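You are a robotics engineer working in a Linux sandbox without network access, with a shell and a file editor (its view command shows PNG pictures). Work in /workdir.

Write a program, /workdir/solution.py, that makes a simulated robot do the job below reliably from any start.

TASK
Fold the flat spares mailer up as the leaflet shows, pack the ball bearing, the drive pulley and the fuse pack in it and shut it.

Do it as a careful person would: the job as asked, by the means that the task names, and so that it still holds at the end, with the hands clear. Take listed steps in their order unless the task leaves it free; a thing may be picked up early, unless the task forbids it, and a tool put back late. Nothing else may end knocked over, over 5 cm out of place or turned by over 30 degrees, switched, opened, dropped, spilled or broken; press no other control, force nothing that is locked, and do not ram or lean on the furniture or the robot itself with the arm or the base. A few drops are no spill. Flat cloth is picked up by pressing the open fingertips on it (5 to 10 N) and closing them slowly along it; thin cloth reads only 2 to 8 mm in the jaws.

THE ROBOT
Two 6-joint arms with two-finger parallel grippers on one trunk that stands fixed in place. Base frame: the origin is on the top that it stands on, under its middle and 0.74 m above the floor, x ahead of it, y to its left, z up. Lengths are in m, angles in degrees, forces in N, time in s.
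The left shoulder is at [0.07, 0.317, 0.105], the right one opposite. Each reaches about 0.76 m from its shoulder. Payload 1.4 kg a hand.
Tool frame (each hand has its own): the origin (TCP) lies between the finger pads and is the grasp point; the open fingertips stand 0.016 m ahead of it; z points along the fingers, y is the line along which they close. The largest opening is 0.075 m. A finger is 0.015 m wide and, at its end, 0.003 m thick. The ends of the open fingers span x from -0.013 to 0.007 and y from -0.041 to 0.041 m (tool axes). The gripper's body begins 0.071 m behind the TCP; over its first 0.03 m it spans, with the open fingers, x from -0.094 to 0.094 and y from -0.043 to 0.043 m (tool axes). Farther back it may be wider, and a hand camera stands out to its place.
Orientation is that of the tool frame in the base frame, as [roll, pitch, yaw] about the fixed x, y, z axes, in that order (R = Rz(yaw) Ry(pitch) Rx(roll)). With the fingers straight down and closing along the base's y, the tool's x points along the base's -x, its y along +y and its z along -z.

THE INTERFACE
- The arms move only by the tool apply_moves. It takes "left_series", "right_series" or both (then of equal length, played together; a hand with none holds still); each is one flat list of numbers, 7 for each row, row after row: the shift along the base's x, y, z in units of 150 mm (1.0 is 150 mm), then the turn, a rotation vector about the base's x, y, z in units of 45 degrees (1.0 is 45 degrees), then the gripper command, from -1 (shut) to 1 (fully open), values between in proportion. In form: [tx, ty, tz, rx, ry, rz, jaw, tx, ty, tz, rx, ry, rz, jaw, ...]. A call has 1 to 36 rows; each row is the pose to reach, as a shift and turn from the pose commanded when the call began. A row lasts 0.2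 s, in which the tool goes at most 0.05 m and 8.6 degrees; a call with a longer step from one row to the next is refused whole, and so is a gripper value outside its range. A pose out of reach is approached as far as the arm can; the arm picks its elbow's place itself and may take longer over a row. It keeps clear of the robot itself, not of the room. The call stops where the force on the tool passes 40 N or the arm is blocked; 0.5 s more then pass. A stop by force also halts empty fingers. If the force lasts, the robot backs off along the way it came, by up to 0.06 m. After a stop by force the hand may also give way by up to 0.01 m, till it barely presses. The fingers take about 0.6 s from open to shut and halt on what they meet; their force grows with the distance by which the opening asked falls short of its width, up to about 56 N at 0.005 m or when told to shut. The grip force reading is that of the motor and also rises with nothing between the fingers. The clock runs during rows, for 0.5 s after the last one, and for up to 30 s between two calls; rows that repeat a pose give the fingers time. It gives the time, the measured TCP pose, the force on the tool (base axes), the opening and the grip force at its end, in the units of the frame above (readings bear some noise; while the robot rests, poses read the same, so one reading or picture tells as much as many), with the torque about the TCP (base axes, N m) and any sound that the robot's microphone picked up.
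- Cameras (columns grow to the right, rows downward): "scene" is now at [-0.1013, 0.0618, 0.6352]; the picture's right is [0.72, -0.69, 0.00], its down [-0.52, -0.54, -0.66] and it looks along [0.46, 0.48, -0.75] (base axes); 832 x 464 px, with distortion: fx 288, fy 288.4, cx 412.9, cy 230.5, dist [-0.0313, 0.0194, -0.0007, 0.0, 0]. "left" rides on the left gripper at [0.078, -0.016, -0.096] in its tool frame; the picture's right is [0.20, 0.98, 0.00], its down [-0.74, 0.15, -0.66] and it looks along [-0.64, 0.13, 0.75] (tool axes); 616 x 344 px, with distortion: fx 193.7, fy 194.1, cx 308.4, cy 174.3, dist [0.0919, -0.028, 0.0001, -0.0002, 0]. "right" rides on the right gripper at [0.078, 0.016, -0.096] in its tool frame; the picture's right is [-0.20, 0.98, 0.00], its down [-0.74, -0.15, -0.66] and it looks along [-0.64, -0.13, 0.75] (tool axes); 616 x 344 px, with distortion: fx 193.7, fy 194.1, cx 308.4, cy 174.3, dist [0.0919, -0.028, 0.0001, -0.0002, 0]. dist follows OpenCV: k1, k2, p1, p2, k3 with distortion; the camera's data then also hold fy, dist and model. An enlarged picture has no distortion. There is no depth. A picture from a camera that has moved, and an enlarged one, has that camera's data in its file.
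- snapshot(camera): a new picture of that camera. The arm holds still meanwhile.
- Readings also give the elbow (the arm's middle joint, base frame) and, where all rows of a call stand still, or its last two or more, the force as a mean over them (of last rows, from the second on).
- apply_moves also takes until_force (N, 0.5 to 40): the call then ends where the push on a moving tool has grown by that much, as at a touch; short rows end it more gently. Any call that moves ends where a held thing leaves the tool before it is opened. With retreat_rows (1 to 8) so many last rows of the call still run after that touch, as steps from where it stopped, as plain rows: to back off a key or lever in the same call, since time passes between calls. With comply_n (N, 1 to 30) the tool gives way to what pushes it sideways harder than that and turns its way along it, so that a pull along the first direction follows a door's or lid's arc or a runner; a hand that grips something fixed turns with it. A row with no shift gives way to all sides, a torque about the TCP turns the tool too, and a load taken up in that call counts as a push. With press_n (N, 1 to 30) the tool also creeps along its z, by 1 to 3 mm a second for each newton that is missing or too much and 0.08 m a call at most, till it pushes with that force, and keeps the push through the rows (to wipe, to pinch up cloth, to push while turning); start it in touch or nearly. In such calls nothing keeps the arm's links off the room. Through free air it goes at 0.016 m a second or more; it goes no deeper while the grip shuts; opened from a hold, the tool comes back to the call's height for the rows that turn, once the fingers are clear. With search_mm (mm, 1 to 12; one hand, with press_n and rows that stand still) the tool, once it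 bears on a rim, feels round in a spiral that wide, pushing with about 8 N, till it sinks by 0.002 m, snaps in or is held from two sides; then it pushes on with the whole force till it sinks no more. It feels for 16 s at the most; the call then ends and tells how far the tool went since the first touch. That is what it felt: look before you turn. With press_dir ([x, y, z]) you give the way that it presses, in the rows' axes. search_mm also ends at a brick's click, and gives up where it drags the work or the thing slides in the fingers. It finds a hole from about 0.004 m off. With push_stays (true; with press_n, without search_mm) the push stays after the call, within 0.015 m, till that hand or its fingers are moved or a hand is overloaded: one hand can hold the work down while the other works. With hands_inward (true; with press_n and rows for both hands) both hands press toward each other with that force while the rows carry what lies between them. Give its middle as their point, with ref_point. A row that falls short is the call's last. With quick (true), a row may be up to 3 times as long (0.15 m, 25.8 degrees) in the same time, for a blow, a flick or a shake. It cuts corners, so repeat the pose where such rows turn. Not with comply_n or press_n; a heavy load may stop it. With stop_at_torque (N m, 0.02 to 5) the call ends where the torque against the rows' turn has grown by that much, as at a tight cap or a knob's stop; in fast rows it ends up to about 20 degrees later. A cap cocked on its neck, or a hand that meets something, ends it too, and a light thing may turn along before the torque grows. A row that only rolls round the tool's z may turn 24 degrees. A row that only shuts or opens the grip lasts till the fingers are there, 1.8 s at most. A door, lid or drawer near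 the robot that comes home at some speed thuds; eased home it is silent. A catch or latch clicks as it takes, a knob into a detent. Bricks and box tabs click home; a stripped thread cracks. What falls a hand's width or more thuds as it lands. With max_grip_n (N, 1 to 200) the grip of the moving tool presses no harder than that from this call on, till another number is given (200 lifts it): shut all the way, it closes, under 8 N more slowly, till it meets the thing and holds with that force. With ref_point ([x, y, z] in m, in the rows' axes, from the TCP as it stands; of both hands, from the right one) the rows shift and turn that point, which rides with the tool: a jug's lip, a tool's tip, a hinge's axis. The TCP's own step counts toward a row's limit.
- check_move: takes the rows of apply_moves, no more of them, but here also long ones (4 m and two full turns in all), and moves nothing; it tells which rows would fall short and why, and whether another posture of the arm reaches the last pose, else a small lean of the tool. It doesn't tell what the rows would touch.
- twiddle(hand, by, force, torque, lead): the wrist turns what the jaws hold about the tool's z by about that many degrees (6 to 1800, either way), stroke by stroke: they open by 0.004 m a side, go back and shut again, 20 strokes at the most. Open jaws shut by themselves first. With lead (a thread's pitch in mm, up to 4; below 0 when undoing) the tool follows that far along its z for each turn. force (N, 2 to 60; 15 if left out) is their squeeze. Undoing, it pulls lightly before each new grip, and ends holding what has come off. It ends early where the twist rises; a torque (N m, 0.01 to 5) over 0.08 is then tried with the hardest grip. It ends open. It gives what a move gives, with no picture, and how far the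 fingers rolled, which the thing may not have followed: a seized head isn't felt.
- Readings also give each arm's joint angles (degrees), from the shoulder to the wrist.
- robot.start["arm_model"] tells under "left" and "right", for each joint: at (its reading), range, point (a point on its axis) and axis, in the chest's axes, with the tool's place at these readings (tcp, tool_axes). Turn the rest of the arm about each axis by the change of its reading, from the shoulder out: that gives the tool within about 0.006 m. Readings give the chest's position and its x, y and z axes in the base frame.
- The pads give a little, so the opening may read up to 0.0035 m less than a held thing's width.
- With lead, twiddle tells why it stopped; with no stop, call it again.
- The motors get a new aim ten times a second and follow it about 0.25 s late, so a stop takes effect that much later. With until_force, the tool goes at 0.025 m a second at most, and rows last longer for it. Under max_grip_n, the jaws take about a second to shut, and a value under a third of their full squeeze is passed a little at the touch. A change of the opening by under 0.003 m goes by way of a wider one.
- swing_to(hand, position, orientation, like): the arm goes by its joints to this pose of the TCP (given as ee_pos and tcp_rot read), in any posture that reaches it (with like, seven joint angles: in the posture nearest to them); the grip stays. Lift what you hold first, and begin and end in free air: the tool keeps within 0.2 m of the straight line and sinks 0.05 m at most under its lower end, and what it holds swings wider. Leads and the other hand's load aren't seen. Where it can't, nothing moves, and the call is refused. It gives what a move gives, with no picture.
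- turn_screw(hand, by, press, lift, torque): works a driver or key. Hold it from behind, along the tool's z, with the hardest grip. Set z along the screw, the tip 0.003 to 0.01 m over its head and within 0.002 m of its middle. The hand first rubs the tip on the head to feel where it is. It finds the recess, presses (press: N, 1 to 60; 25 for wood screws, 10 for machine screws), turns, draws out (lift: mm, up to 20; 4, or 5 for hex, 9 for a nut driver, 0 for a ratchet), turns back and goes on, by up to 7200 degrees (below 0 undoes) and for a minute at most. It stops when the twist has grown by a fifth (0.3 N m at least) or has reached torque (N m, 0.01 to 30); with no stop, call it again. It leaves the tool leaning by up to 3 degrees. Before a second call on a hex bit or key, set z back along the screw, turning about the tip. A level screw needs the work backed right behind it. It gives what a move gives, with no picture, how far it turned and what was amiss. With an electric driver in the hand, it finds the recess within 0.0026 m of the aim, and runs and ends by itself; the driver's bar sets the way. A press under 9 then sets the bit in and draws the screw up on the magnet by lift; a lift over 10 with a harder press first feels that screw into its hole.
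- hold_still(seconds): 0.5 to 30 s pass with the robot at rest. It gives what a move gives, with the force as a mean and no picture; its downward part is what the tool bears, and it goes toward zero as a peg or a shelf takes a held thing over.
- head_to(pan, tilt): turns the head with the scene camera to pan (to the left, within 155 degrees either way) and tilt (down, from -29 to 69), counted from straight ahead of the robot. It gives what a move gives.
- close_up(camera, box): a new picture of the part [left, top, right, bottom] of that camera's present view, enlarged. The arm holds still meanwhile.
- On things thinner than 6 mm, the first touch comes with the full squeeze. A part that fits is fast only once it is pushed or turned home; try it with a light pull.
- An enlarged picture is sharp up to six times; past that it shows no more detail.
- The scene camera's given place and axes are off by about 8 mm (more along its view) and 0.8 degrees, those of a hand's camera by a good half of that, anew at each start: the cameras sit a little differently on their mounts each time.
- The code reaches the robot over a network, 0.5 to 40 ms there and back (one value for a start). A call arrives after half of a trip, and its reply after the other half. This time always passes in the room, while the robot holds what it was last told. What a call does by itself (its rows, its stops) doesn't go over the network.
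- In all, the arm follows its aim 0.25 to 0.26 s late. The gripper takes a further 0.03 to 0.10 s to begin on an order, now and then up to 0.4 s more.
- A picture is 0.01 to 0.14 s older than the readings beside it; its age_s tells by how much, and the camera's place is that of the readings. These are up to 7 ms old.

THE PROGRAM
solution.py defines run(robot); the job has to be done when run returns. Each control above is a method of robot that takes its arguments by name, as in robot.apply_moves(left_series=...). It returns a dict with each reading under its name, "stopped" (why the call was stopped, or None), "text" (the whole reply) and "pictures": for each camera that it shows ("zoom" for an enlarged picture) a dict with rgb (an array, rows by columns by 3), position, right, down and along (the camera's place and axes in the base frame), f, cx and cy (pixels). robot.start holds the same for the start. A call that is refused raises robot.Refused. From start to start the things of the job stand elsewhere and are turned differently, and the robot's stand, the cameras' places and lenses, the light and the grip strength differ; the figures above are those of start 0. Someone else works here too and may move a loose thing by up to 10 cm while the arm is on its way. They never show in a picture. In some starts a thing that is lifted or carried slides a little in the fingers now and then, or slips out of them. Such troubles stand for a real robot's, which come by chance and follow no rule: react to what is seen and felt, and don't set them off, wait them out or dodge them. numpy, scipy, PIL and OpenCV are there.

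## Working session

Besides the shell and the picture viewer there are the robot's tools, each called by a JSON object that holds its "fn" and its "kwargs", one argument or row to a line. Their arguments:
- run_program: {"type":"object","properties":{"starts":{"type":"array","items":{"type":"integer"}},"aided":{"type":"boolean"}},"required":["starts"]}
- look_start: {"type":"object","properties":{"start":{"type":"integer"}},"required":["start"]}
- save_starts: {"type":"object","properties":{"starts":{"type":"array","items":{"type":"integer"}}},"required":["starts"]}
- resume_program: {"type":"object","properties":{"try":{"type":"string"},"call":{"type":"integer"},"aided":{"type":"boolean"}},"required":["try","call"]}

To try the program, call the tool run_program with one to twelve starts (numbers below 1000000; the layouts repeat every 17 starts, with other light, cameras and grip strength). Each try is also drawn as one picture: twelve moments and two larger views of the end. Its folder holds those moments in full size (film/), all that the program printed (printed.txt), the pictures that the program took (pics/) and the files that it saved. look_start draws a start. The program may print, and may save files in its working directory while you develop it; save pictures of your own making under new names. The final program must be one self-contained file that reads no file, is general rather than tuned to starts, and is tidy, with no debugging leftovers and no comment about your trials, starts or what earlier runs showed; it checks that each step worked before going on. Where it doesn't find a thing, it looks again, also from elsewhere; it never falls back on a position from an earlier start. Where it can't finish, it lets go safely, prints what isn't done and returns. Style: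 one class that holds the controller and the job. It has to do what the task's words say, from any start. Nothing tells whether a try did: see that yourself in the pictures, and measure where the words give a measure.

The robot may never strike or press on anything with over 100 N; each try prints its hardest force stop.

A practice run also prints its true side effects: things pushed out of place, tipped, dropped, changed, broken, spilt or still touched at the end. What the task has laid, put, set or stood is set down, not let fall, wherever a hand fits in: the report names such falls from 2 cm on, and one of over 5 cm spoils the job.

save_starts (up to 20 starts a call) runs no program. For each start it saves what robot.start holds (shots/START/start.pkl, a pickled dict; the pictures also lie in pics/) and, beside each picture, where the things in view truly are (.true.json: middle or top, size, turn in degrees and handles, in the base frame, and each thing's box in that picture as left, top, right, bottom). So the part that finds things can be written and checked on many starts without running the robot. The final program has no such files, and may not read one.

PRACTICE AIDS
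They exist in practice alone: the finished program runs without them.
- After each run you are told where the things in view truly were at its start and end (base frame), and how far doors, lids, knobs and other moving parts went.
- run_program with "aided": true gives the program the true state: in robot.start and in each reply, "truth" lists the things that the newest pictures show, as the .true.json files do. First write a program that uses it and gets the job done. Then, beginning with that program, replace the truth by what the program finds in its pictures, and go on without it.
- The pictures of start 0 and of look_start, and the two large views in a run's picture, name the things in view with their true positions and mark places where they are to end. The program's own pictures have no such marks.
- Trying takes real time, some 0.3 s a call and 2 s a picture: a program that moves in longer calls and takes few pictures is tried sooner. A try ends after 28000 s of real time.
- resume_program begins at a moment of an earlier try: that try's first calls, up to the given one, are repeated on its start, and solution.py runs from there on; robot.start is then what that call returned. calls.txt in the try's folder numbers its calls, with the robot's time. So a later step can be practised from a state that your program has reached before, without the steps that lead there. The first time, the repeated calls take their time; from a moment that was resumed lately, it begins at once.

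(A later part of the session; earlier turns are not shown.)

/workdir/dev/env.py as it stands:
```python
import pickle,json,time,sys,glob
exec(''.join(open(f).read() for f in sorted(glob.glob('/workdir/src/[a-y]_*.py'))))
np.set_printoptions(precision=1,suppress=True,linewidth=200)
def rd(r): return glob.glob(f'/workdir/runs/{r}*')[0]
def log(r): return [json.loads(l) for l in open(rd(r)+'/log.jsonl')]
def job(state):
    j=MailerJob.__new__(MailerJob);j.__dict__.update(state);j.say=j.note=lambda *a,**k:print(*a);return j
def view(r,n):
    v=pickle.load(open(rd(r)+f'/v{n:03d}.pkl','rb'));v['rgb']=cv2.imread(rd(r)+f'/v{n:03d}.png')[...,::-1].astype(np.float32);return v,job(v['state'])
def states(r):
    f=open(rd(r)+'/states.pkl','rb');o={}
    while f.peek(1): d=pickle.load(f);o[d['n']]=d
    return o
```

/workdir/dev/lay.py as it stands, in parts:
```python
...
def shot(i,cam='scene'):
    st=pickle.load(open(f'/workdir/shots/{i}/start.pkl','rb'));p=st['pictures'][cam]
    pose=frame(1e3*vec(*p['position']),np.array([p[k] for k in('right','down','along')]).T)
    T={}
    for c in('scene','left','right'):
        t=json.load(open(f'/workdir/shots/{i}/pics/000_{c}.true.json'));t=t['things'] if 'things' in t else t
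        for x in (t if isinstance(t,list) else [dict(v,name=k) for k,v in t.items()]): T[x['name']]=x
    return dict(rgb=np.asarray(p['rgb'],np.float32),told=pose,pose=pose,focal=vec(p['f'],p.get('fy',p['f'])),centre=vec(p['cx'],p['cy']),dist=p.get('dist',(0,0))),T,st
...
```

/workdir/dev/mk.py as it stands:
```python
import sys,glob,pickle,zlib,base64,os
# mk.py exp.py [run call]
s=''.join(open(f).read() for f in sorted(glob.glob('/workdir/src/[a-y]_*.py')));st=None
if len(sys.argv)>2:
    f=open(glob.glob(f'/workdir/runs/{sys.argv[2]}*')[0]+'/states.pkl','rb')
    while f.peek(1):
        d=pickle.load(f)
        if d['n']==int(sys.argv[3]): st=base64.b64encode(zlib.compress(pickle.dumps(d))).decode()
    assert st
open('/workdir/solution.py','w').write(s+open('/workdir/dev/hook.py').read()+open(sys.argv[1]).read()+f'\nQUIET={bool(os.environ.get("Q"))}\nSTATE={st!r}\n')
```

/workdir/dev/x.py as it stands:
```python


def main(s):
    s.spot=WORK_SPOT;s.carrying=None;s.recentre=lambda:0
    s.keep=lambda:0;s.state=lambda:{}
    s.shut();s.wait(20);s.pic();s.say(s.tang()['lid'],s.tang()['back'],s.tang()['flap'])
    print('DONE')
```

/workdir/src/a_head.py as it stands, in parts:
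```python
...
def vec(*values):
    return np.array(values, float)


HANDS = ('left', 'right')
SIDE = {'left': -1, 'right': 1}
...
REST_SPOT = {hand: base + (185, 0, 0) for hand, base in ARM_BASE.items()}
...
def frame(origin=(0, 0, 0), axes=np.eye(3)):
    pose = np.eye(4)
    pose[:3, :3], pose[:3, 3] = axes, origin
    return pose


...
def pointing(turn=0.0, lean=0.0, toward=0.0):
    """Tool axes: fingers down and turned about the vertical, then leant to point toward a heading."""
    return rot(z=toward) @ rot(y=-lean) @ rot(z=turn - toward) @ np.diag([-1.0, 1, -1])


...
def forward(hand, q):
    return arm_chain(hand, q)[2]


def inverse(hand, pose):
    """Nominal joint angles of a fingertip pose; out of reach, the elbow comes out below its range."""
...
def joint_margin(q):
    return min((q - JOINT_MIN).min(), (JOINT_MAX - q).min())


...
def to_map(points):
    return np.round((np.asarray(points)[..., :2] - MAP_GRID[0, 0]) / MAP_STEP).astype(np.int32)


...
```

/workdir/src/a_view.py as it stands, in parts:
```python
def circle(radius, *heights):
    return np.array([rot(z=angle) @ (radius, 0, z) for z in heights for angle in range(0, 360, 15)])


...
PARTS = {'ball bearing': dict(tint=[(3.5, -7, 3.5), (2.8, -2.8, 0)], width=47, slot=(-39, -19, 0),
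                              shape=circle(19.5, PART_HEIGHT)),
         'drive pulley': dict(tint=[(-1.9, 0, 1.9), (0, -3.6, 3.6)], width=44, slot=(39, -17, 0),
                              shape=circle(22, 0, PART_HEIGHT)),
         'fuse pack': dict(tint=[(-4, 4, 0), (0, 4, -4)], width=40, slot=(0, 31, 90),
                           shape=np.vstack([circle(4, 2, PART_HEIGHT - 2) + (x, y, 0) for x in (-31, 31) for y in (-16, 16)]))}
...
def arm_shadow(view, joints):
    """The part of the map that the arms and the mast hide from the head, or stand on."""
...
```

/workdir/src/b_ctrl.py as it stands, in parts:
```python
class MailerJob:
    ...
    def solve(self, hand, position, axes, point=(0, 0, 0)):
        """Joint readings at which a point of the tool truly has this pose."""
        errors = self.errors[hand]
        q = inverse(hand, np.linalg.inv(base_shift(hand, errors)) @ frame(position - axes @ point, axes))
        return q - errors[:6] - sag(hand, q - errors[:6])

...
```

```bash
cd /workdir; cat dev/lay.py dev/dry.py dev/margin.py dev/all.py; cat runs/076_start6/say.txt | tail -22 | cut -c1-250; ls shots | head -30 | tr '\n' ' '
```

```text
exec(open('/workdir/dev/env.py').read())
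def shot(i,cam='scene'):
    st=pickle.load(open(f'/workdir/shots/{i}/start.pkl','rb'));p=st['pictures'][cam]
    pose=frame(1e3*vec(*p['position']),np.array([p[k] for k in('right','down','along')]).T)
    T={}
    for c in('scene','left','right'):
        t=json.load(open(f'/workdir/shots/{i}/pics/000_{c}.true.json'));t=t['things'] if 'things' in t else t
        for x in (t if isinstance(t,list) else [dict(v,name=k) for k,v in t.items()]): T[x['name']]=x
    return dict(rgb=np.asarray(p['rgb'],np.float32),told=pose,pose=pose,focal=vec(p['f'],p.get('fy',p['f'])),centre=vec(p['cx'],p['cy']),dist=p.get('dist',(0,0))),T,st
if __name__=='__main__':
    ims=[]
    for i in range(17):
        v,T,st=shot(i);im=plan_view(v,MAP_GRID,3).astype(np.uint8)
        cv2.polylines(im,[to_map(apply(flat_frame(WORK_SPOT),OUTLINE))],True,(255,255,0))
        for k,c in(('ball bearing',(255,0,0)),('drive pulley',(0,80,255)),('fuse pack',(0,255,0))):
            if k in T: cv2.circle(im,tuple(map(int,to_map(1e3*vec(*T[k].get('centre',T[k].get('middle')))))),10,c,2)
        im=np.ascontiguousarray(im.transpose(1,0,2)[::-1,::-1]);cv2.putText(im,str(i),(4,20),0,.7,(255,255,255),2);ims.append(im)
    ims+=[0*im]*3
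    cv2.imwrite('/workdir/view/a.png',np.vstack([np.hstack(ims[k:k+4]) for k in range(0,20,4)])[...,::-1])
# dry.py x.py run call : kinematic dry run with clearances
exec(open('/workdir/dev/env.py').read());exec(open('/workdir/dev/clr.py').read());W=dict;ONCE=True;L='left'
class Dry(MailerJob):
    def __init__(s,st): s.angles=dict.fromkeys(CREASES,0.);s.trim={h:np.zeros((2,6)) for h in HANDS};s.__dict__.update(st);s.SWEEP=[{}];s.rows={h:[] for h in HANDS};s.t=0
    def call(s,c,**k): s.t+=k.get('seconds',0)
    def settle(s,*a,**k): s.t+=2
    def joints(s,h): return s.aim[h]
    def tip(s,h): return s.target(h)[:3,3]+.01
    def opening(s,h): return max(2,s.jaw[h])
    def lead(s,h):
        s.rows[h].append((s.aim[h],s.jaw[h]));return super().lead(h)
    def send(s,rows):
        n=max(map(len,s.rows.values()));s.t+=.2*n+.5
        w=clearance(s,[{h:s.rows[h][i] if s.rows[h] else (s.aim[h],s.jaw[h]) for h in HANDS} for i in list(range(0,n,2))+[n-1]])
        for h in rows:
            q=min((q for q,_ in rows[h]),key=joint_margin);s.command[h]=rows[h][-1][0]
            if joint_margin(q)<8: w[h+' q']=q.round()
        f=sys._getframe()
        while f.f_code.co_name in('send','move','go'): f=f.f_back
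        old=getattr(s,'old',{});s.old=dict(w);w={k:v for k,v in w.items() if k not in old or ' q' in k or v<old[k]-2}
        if w: print(f.f_code.co_name,str({h[0]:s.box(s.target(h)[:3,3]).round().tolist() for h in rows}).replace('.0','').replace(' ',''),*[f'{k}={v}' for k,v in w.items()])
        s.rows={h:[] for h in HANDS}
    def box(s,p): return apply(np.linalg.inv(flat_frame(s.place)),p)
    def say(s,*a,**k): pass
    note=pic=true=tie=track=say
    clicks=0
    def observe(s,r={},*o):
        s.clicks=2
        if 'back' in r and 'lid' not in r: s.angles.update(back=41 if 'flap' in r else 34,lid=0)
    def recentre(s): pass
    def attempt(s,f,*a): f(*a);s.rest();return True
    def trace(s,h,n,*p): s.go(h,*p)
exec(open(sys.argv[1]).read());s=Dry(states(sys.argv[2])[int(sys.argv[3])])
if len(sys.argv)>4: s.place=vec(*eval(sys.argv[4]))
main(s);print('dry time',round(s.t))
# margin.py x.py place... : least joint margin of each step for nominal arms
exec(open('/workdir/dev/env.py').read());W=dict;ONCE=True;L='left'
jm=joint_margin;joint_margin=lambda q:jm(q)+(99 if sys._getframe(1).f_code.co_name=='leg' else 0)
class Dry(MailerJob):
    def __init__(s,st):
        s.angles=dict.fromkeys(CREASES,0.);s.trim={h:np.zeros((2,6)) for h in HANDS};s.__dict__.update(st);s.M={};s.clicks=0;s.t=0
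        s.errors={h:np.zeros(18) for h in HANDS}
    def call(s,c,**k): s.t+=k.get('seconds',0)
    def settle(s,*a,**k): pass
    def joints(s,h): return s.aim[h]
    def tip(s,h): return s.target(h)[:3,3]+.01
    def opening(s,h): return max(2.5,s.jaw[h])
    def send(s,rows):
        f=sys._getframe();N=[]
        while f.f_code.co_name!='main': N.append(f.f_code.co_name);f=f.f_back
        N=[n for n in N if n not in('send','move','go','trace','insist','step','<lambda>','pinch_fold')] or ['main']
        for h in rows:
            q=min((q for q,_ in rows[h]),key=jm);k=(N[-1][-5:]+'.'+N[0].replace('_','')[:7],h[0]);m=np.minimum(q-JOINT_MIN,JOINT_MAX-q)
            s.M[k]=min(s.M.get(k,(99,0)),(round(m.min()),int(m.argmin()+1)*int(np.sign(q[m.argmin()]-(90 if m.argmin()==2 else 0)))))
        s.t+=.2*len(rows[h])+.5
    def say(s,*a,**k): pass
    note=pic=true=tie=say
    def observe(s,r={},*o):
        s.clicks=2
        if 'back' in r and 'lid' not in r: s.angles.update(back=41 if 'flap' in r else 34,lid=0)
    def recentre(s): pass
    def attempt(s,f,*a): f(*a);s.rest();return True
    def trace(s,h,n,*p): s.go(h,*p)
exec(open(sys.argv[1]).read())
for p in sys.argv[2:]:
    s=Dry(states('020')[82]);s.place=vec(*eval(p));main(s)
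    print(p,f't={s.t:.0f}',' '.join(f'{k[0]}:{k[1]}{v[0]}(j{v[1]})' for k,v in s.M.items() if v[0]<9))


def main(s):
    s.fold_sides();s.fold_ears();s.fold_front();s.fold_back();s.fold_wings();s.shut()
  (10) see drive pulley (np.float64(0.3341498836943668), array([ 350.6, -518.2, 37.5]))
  (11) see fuse pack (np.float64(0.3661576053097395), array([255.9, -14.2, 14.8]))
[17] spot [280. 15. -90.] | 229,-296,2,169,0
[17] pick drive pulley [350.6 -518.2 37.5] 80.1 right 320 12 | 229,-296,2,169,0
  (19) sight right [15.3 -3.5 -1.6 2.3 -0.4 -1.9] 60
  (20) see drive pulley (np.float64(0.18713509980351797), array([ 348.6, -534.5, 125.3]))
  (25) see drive pulley (np.float64(0.506721918826925), array([ 347. , -534.8, 119.9]))
[27] gripped [347. -534.8 119.9] [346.7 -537.3 5.] 42.6 | 229,-296,2,169,0
[28] park (np.float64(35.01378686149835), np.float64(48.0), np.float64(-544.0), 280) | 229,-296,2,169,0
  (30) see drive pulley (np.float64(3.12637453305815), array([ 49. , -537.2, 667.5]))
[30] slid 7.2 | 229,-296,2,169,0
[33] pick fuse pack [255.9 -14.2 14.8] 38.9 right 14.8 0 | 229,-296,2,169,0
  (37) sight right [-8.5 4.3 8.1 0. -0.5 -2.9] 121
  (38) see fuse pack (np.float64(0.38533884985979516), array([254.7, -14.8, 15.3]))
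  (43) see fuse pack (np.float64(0.3555577558389262), array([253.9, -15.2, 14.7]))
[45] gripped [253.9 -15.2 14.7] [252.3 -13.5 3.3] 39.1 | 229,-296,2,169,0
[46] park (np.float64(33.94397078343664), np.float64(-72.0), np.float64(-176.0), 20) | 229,-296,2,169,0
  >>47 right hand out of reach, approached as far as the arm can: row 6 (row 6: the arm would meet the robot's body; short by 0.028 m and 0.0 degrees)
[47] TROUBLE park a hand fell short of its path | 229,-296,2,169,0
  >>48 right hand out of reach, approached as far as the arm can: row 1 (row 1: the arm would meet the robot's body; short by 0.012 m and 1.0 degrees)
[48] FAILED a hand fell short of its path l:[97.4 -583.5 104.] F[-1 0 0] o75 r:[187.6 -240.8 58.6] F[-1 -6 1] o39 | 229,-296,2,169,0
[48] end t= 61.1 | 229,-296,2,169,0
0 1 10 11 12 13 14 15 16 2 3 4 5 6 7 8 9 
```

```bash
cd /workdir; cat > dev/t.py <<'E'
exec(open('/workdir/dev/lay.py').read().split("if __name__")[0])
j=job(states('076_start0')[136]);j.errors={h:np.zeros(18) for h in HANDS}
P={}
for i in range(17):
    v,T,st=shot(i);P[i]={k:1e3*vec(*T[k].get('centre',T[k].get('middle')))[:2] for k in PARTS if k in T}
    m=T['flat spares mailer']
    print(i,(1e3*vec(*m['centre'])[:2]).round(),m['yaw'],{k[0]:tuple(p.round().astype(int).tolist()) for k,p in P[i].items()},[ (k,(1e3*vec(*t.get('centre',t.get('top',[0,0])))).round().astype(int).tolist()) for k,t in T.items() if k not in PARTS and 'mailer' not in k])
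view=dict(pose=frame((-100,0,635)))
rest={h:j.solve(h,REST_SPOT[h],pointing()) for h in HANDS}
H=[arm_shadow(view,rest)]
for h,s in SIDE.items():
    q=j.solve(h,vec(300,90*s,135),pointing(58*s));print(q,joint_margin(q))
    H.append(arm_shadow(dict(pose=frame((-105,-60*s,635))),{**rest,h:q}))
im=np.dstack([255-120*h.astype(np.uint8) for h in H]).astype(np.uint8);im[np.all(H,0)]=0
for i in P:
    for k,p in P[i].items(): cv2.circle(im,tuple(map(int,to_map(p))),6,(255,0,0),1)
cv2.imwrite('view/a.png',cv2.resize(im.transpose(1,0,2)[::-1,::-1,::-1],None,fx=2,fy=2))
E
python3 dev/t.py
```

```text
0 [200. 208.] 95.0 {'b': (303, 433), 'd': (269, 4), 'f': (357, 532)} [('leaflet', [-41, 591, 133])]
1 [ 145. -132.] 98.0 {'b': (367, 86), 'd': (378, -230), 'f': (344, 182)} []
2 [254. 200.] 94.0 {'b': (405, 453), 'd': (432, -58), 'f': (292, 459)} [('leaflet', [94, 650, 133])]
3 [251. -16.] 106.0 {'b': (285, 240), 'd': (282, -204), 'f': (197, 356)} []
4 [258.  89.] -12.0 {'b': (223, 487), 'd': (384, -153), 'f': (193, 609)} []
5 [223. 298.] 98.0 {'b': (293, 485), 'd': (340, 26), 'f': (400, 509)} [('leaflet', [48, 646, 133])]
6 [ 229. -296.] 169.0 {'b': (20, -149), 'd': (343, -527), 'f': (253, -21)} []
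7 [305. 336.] 90.0 {'b': (342, 722), 'd': (376, 11), 'f': (233, 538)} []
8 [293. 279.] 105.0 {'b': (299, 454), 'd': (297, 49), 'f': (437, 499)} [('leaflet', [51, 662, 133])]
9 [214. 222.] 77.0 {'b': (241, 473), 'd': (399, 29), 'f': (333, 463)} [('leaflet', [-7, 663, 133])]
10 [318. 157.] 172.0 {'b': (511, 312), 'd': (76, -81), 'f': (422, 434)} []
11 [339.  46.] 49.0 {'b': (626, 148), 'd': (221, -181), 'f': (430, 354)} []
12 [160.  82.] -65.0 {'b': (43, -106), 'd': (2, 481), 'f': (145, -188)} [('leaflet', [454, -246, 133]), ('parts carton', [487, 530, 32]), ('parts bin', [475, 530, 38])]
13 [223. 242.] 95.0 {'b': (364, 515), 'd': (414, 117), 'f': (282, 604)} []
14 [269. 290.] 70.0 {'b': (242, 493), 'd': (238, 101), 'f': (149, 597)} []
15 [257. 215.] 20.0 {'b': (406, 395), 'd': (439, 276), 'f': (351, 535)} []
16 [208. 143.] 60.0 {'b': (380, 452), 'd': (392, 9), 'f': (171, 511)} []
[-58.4  59.1  -0.1 120.7   0.   -0.4] -32.71330535402575
[ 58.4  59.1  -0.1 120.7  -0.    0.4] -32.71330535402575
```

View /workdir/view/a.png

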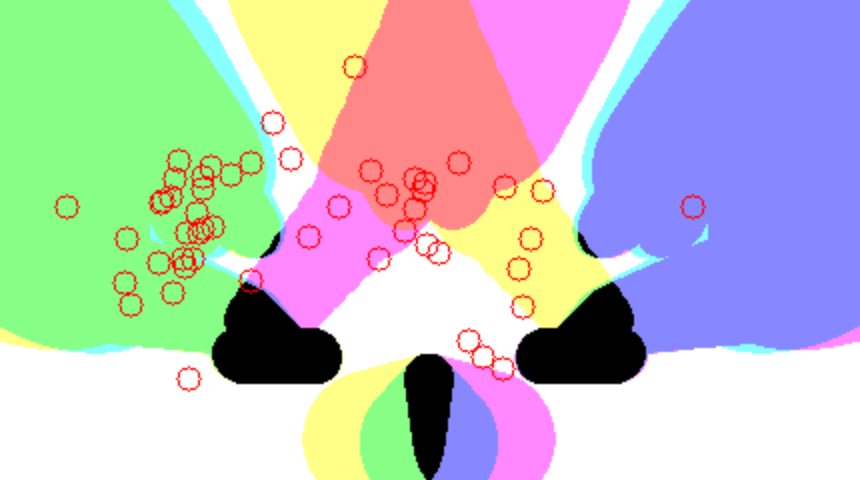

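```bash
cd /workdir; cat > dev/t.py <<'E'
exec(open('/workdir/dev/env.py').read())
for q in ((-65,42,62,55,0,0),(-65,38,60,70,0,0),(-65,36,58,75,0,0)):
    p=forward('left',vec(*q));print(p[:3,3],p[:3,2])
print(inverse('left',frame((255,-110,135),pointing(-65,15,-65))))
E
python3 dev/t.py
cat > dev/x.py <<'E'


def main(s):
    for d in ((-1.3,1.6,-.6),(-1.0,1.0,-.6),(3,0,0)):
        r=s.robot.check_move(right_series=[d[0]/2,d[1]/2,0,0,0,0,1,*d,0,0,0,1])
        print({k:(v if k!='truth' else 0) for k,v in r.items()})
E
Q=1 python3 dev/mk.py dev/x.py 076_start0 136
```

```text
[ 271.2 -152.8   45.1] [ 0.2 -0.3 -0.9]
[ 247.5 -102.2   78.5] [ 0.1 -0.2 -1. ]
[241.5 -89.2 101.4] [ 0.1 -0.2 -1. ]
[-64.6  41.5  41.   82.5  -0.1   0.4]
```

{"fn": "resume_program", "kwargs": {
  "try": "076_start0",
  "call": 136,
  "aided": true
}}

```text
start 0: the program ran to its end; ended at 219 s after 3 calls; force stops 0; side effects: none; picture: runs/077_start0/film.png
truly, at the start (base frame, m): flat spares mailer middle [0.2, 0.208, 0.002], turned 95.0 degrees; ball bearing middle [0.303, 0.433, 0.009], turned 164.0 degrees; flat spares mailer inside top [0.198, 0.208, 0.003], turned 95.0 degrees; drive pulley middle [0.269, 0.004, 0.009], turned 158.0 degrees; fuse pack middle [0.357, 0.532, 0.009], turned -174.0 degrees; leaflet middle [-0.041, 0.591, 0.133], turned 78.0 degrees; flat spares mailer right side middle [0.19, 0.323, 0.002], turned to 0.0 degrees (shut 90.0, open 0.0); flat spares mailer right back ear middle [0.098, 0.315, 0.002], turned to 0.0 degrees (shut 90.0, open 0.0); flat spares mailer right front ear middle [0.284, 0.331, 0.002], turned to -0.0 degrees (shut 90.0, open 0.0); flat spares mailer right lid wing middle [0.007, 0.297, 0.002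], turned to 0.0 degrees (shut 90.0, open 0.0); flat spares mailer back wall middle [0.107, 0.2, 0.002], turned to -0.0 degrees (shut 90.0, open 0.0); flat spares mailer front wall middle [0.293, 0.216, 0.002], turned to -0.0 degrees (shut 90.0, open 0.0); flat spares mailer wall top middle [0.32, 0.218, 0.002], turned to -0.0 degrees (shut 90.0, open 0.0); flat spares mailer inner wall middle [0.347, 0.221, 0.002], turned to -0.0 degrees (shut 90.0, open 0.0); flat spares mailer lid middle [0.019, 0.192, 0.002], turned to -0.0 degrees (shut 90.0, open 0.0); flat spares mailer left front ear middle [0.304, 0.101, 0.002], turned to -0.0 degrees (shut 90.0, open 0.0)
truly, at the end (base frame, m): flat spares mailer middle [0.292, 0.022, 0.002], turned -90.0 degrees; ball bearing middle [0.303, 0.433, 0.009], turned 164.0 degrees; flat spares mailer inside top [0.294, 0.022, 0.003], turned -90.0 degrees; drive pulley middle [0.059, -0.11, 0.009], turned 119.0 degrees; fuse pack middle [0.357, 0.532, 0.009], turned -174.0 degrees; flat spares mailer left side middle [0.291, 0.138, 0.002], turned to -0.0 degrees (shut 90.0, open 0.0); flat spares mailer left front ear middle [0.197, 0.137, 0.002], turned to 0.1 degrees (shut 90.0, open 0.0); flat spares mailer left back ear middle [0.384, 0.138, 0.002], turned to 0.2 degrees (shut 90.0, open 0.0); flat spares mailer right side middle [0.293, -0.094, 0.002], turned to -0.0 degrees (shut 90.0, open 0.0); flat spares mailer right front ear middle [0.198, -0.094, 0.002], turned to 0.0 degrees (shut 90.0, open 0.0); flat spares mailer right back ear middle [0.386, -0.093, 0.002], turned to 0.2 degrees (shut 90.0, open 0.0); flat spares mailer left lid wing middle [0.476, 0.128, 0.002], turned to 0.6 degrees (shut 90.0, open 0.0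); flat spares mailer front wall middle [0.199, 0.021, 0.002], turned to 0.0 degrees (shut 90.0, open 0.0); flat spares mailer wall top middle [0.172, 0.021, 0.002], turned to 0.1 degrees (shut 90.0, open 0.0); flat spares mailer back wall middle [0.386, 0.023, 0.002], turned to 0.0 degrees (shut 90.0, open 0.0); flat spares mailer right lid wing middle [0.477, -0.082, 0.002], turned to 0.3 degrees (shut 90.0, open 0.0)
truly, parts that move: flat spares mailer right side turns from 90 (shut) to 0 (open) degrees: 0 at the start, 0 to 0.2 on the way, -0 at the end; flat spares mailer right back ear turns from 90 (shut) to 0 (open) degrees: 0 at the start, 0 to 0.2 on the way, 0.2 at the end; flat spares mailer right front ear turns from 90 (shut) to 0 (open) degrees: -0 at the start, -0 to 0.1 on the way, 0 at the end; flat spares mailer right lid wing turns from 90 (shut) to 0 (open) degrees: 0 at the start, 0 to 0.3 on the way, 0.3 at the end; flat spares mailer back wall turns from 90 (shut) to 0 (open) degrees: -0 at the start, -0.1 to 0.1 on the way, 0 at the end; flat spares mailer front wall turns from 90 (shut) to 0 (open) degrees: -0 at the start, -0 to 0.1 on the way, 0 at the end; flat spares mailer wall top turns from 90 (shut) to 0 (open) degrees: -0 at the start, -0 to 0.1 on the way, 0.1 at the end; flat spares mailer inner wall turns from 90 (shut) to 0 (open) degrees: -0 at the start, -0 to -0 on the way, -0 at the end
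{'stopped': None, 'text': 'every row is in reach', 'every row is in reach': '', 'truth': 0, 'pictures': {}}
{'stopped': None, 'text': 'every row is in reach', 'every row is in reach': '', 'truth': 0, 'pictures': {}}
{'stopped': None, 'text': 'right hand would fall short: row 1, 2 (row 1: joint 4 at its end (1 is at the shoulder); short by 0.068 m and 0.0 degrees; no clear posture reaches the last pose from here)', 'right hand would fall short': 'row 1, 2 (row 1: joint 4 at its end (1 is at the shoulder); short by 0.068 m and 0.0 degrees; no clear posture reaches the last pose from here)', 'truth': 0, 'pictures': {}}
```

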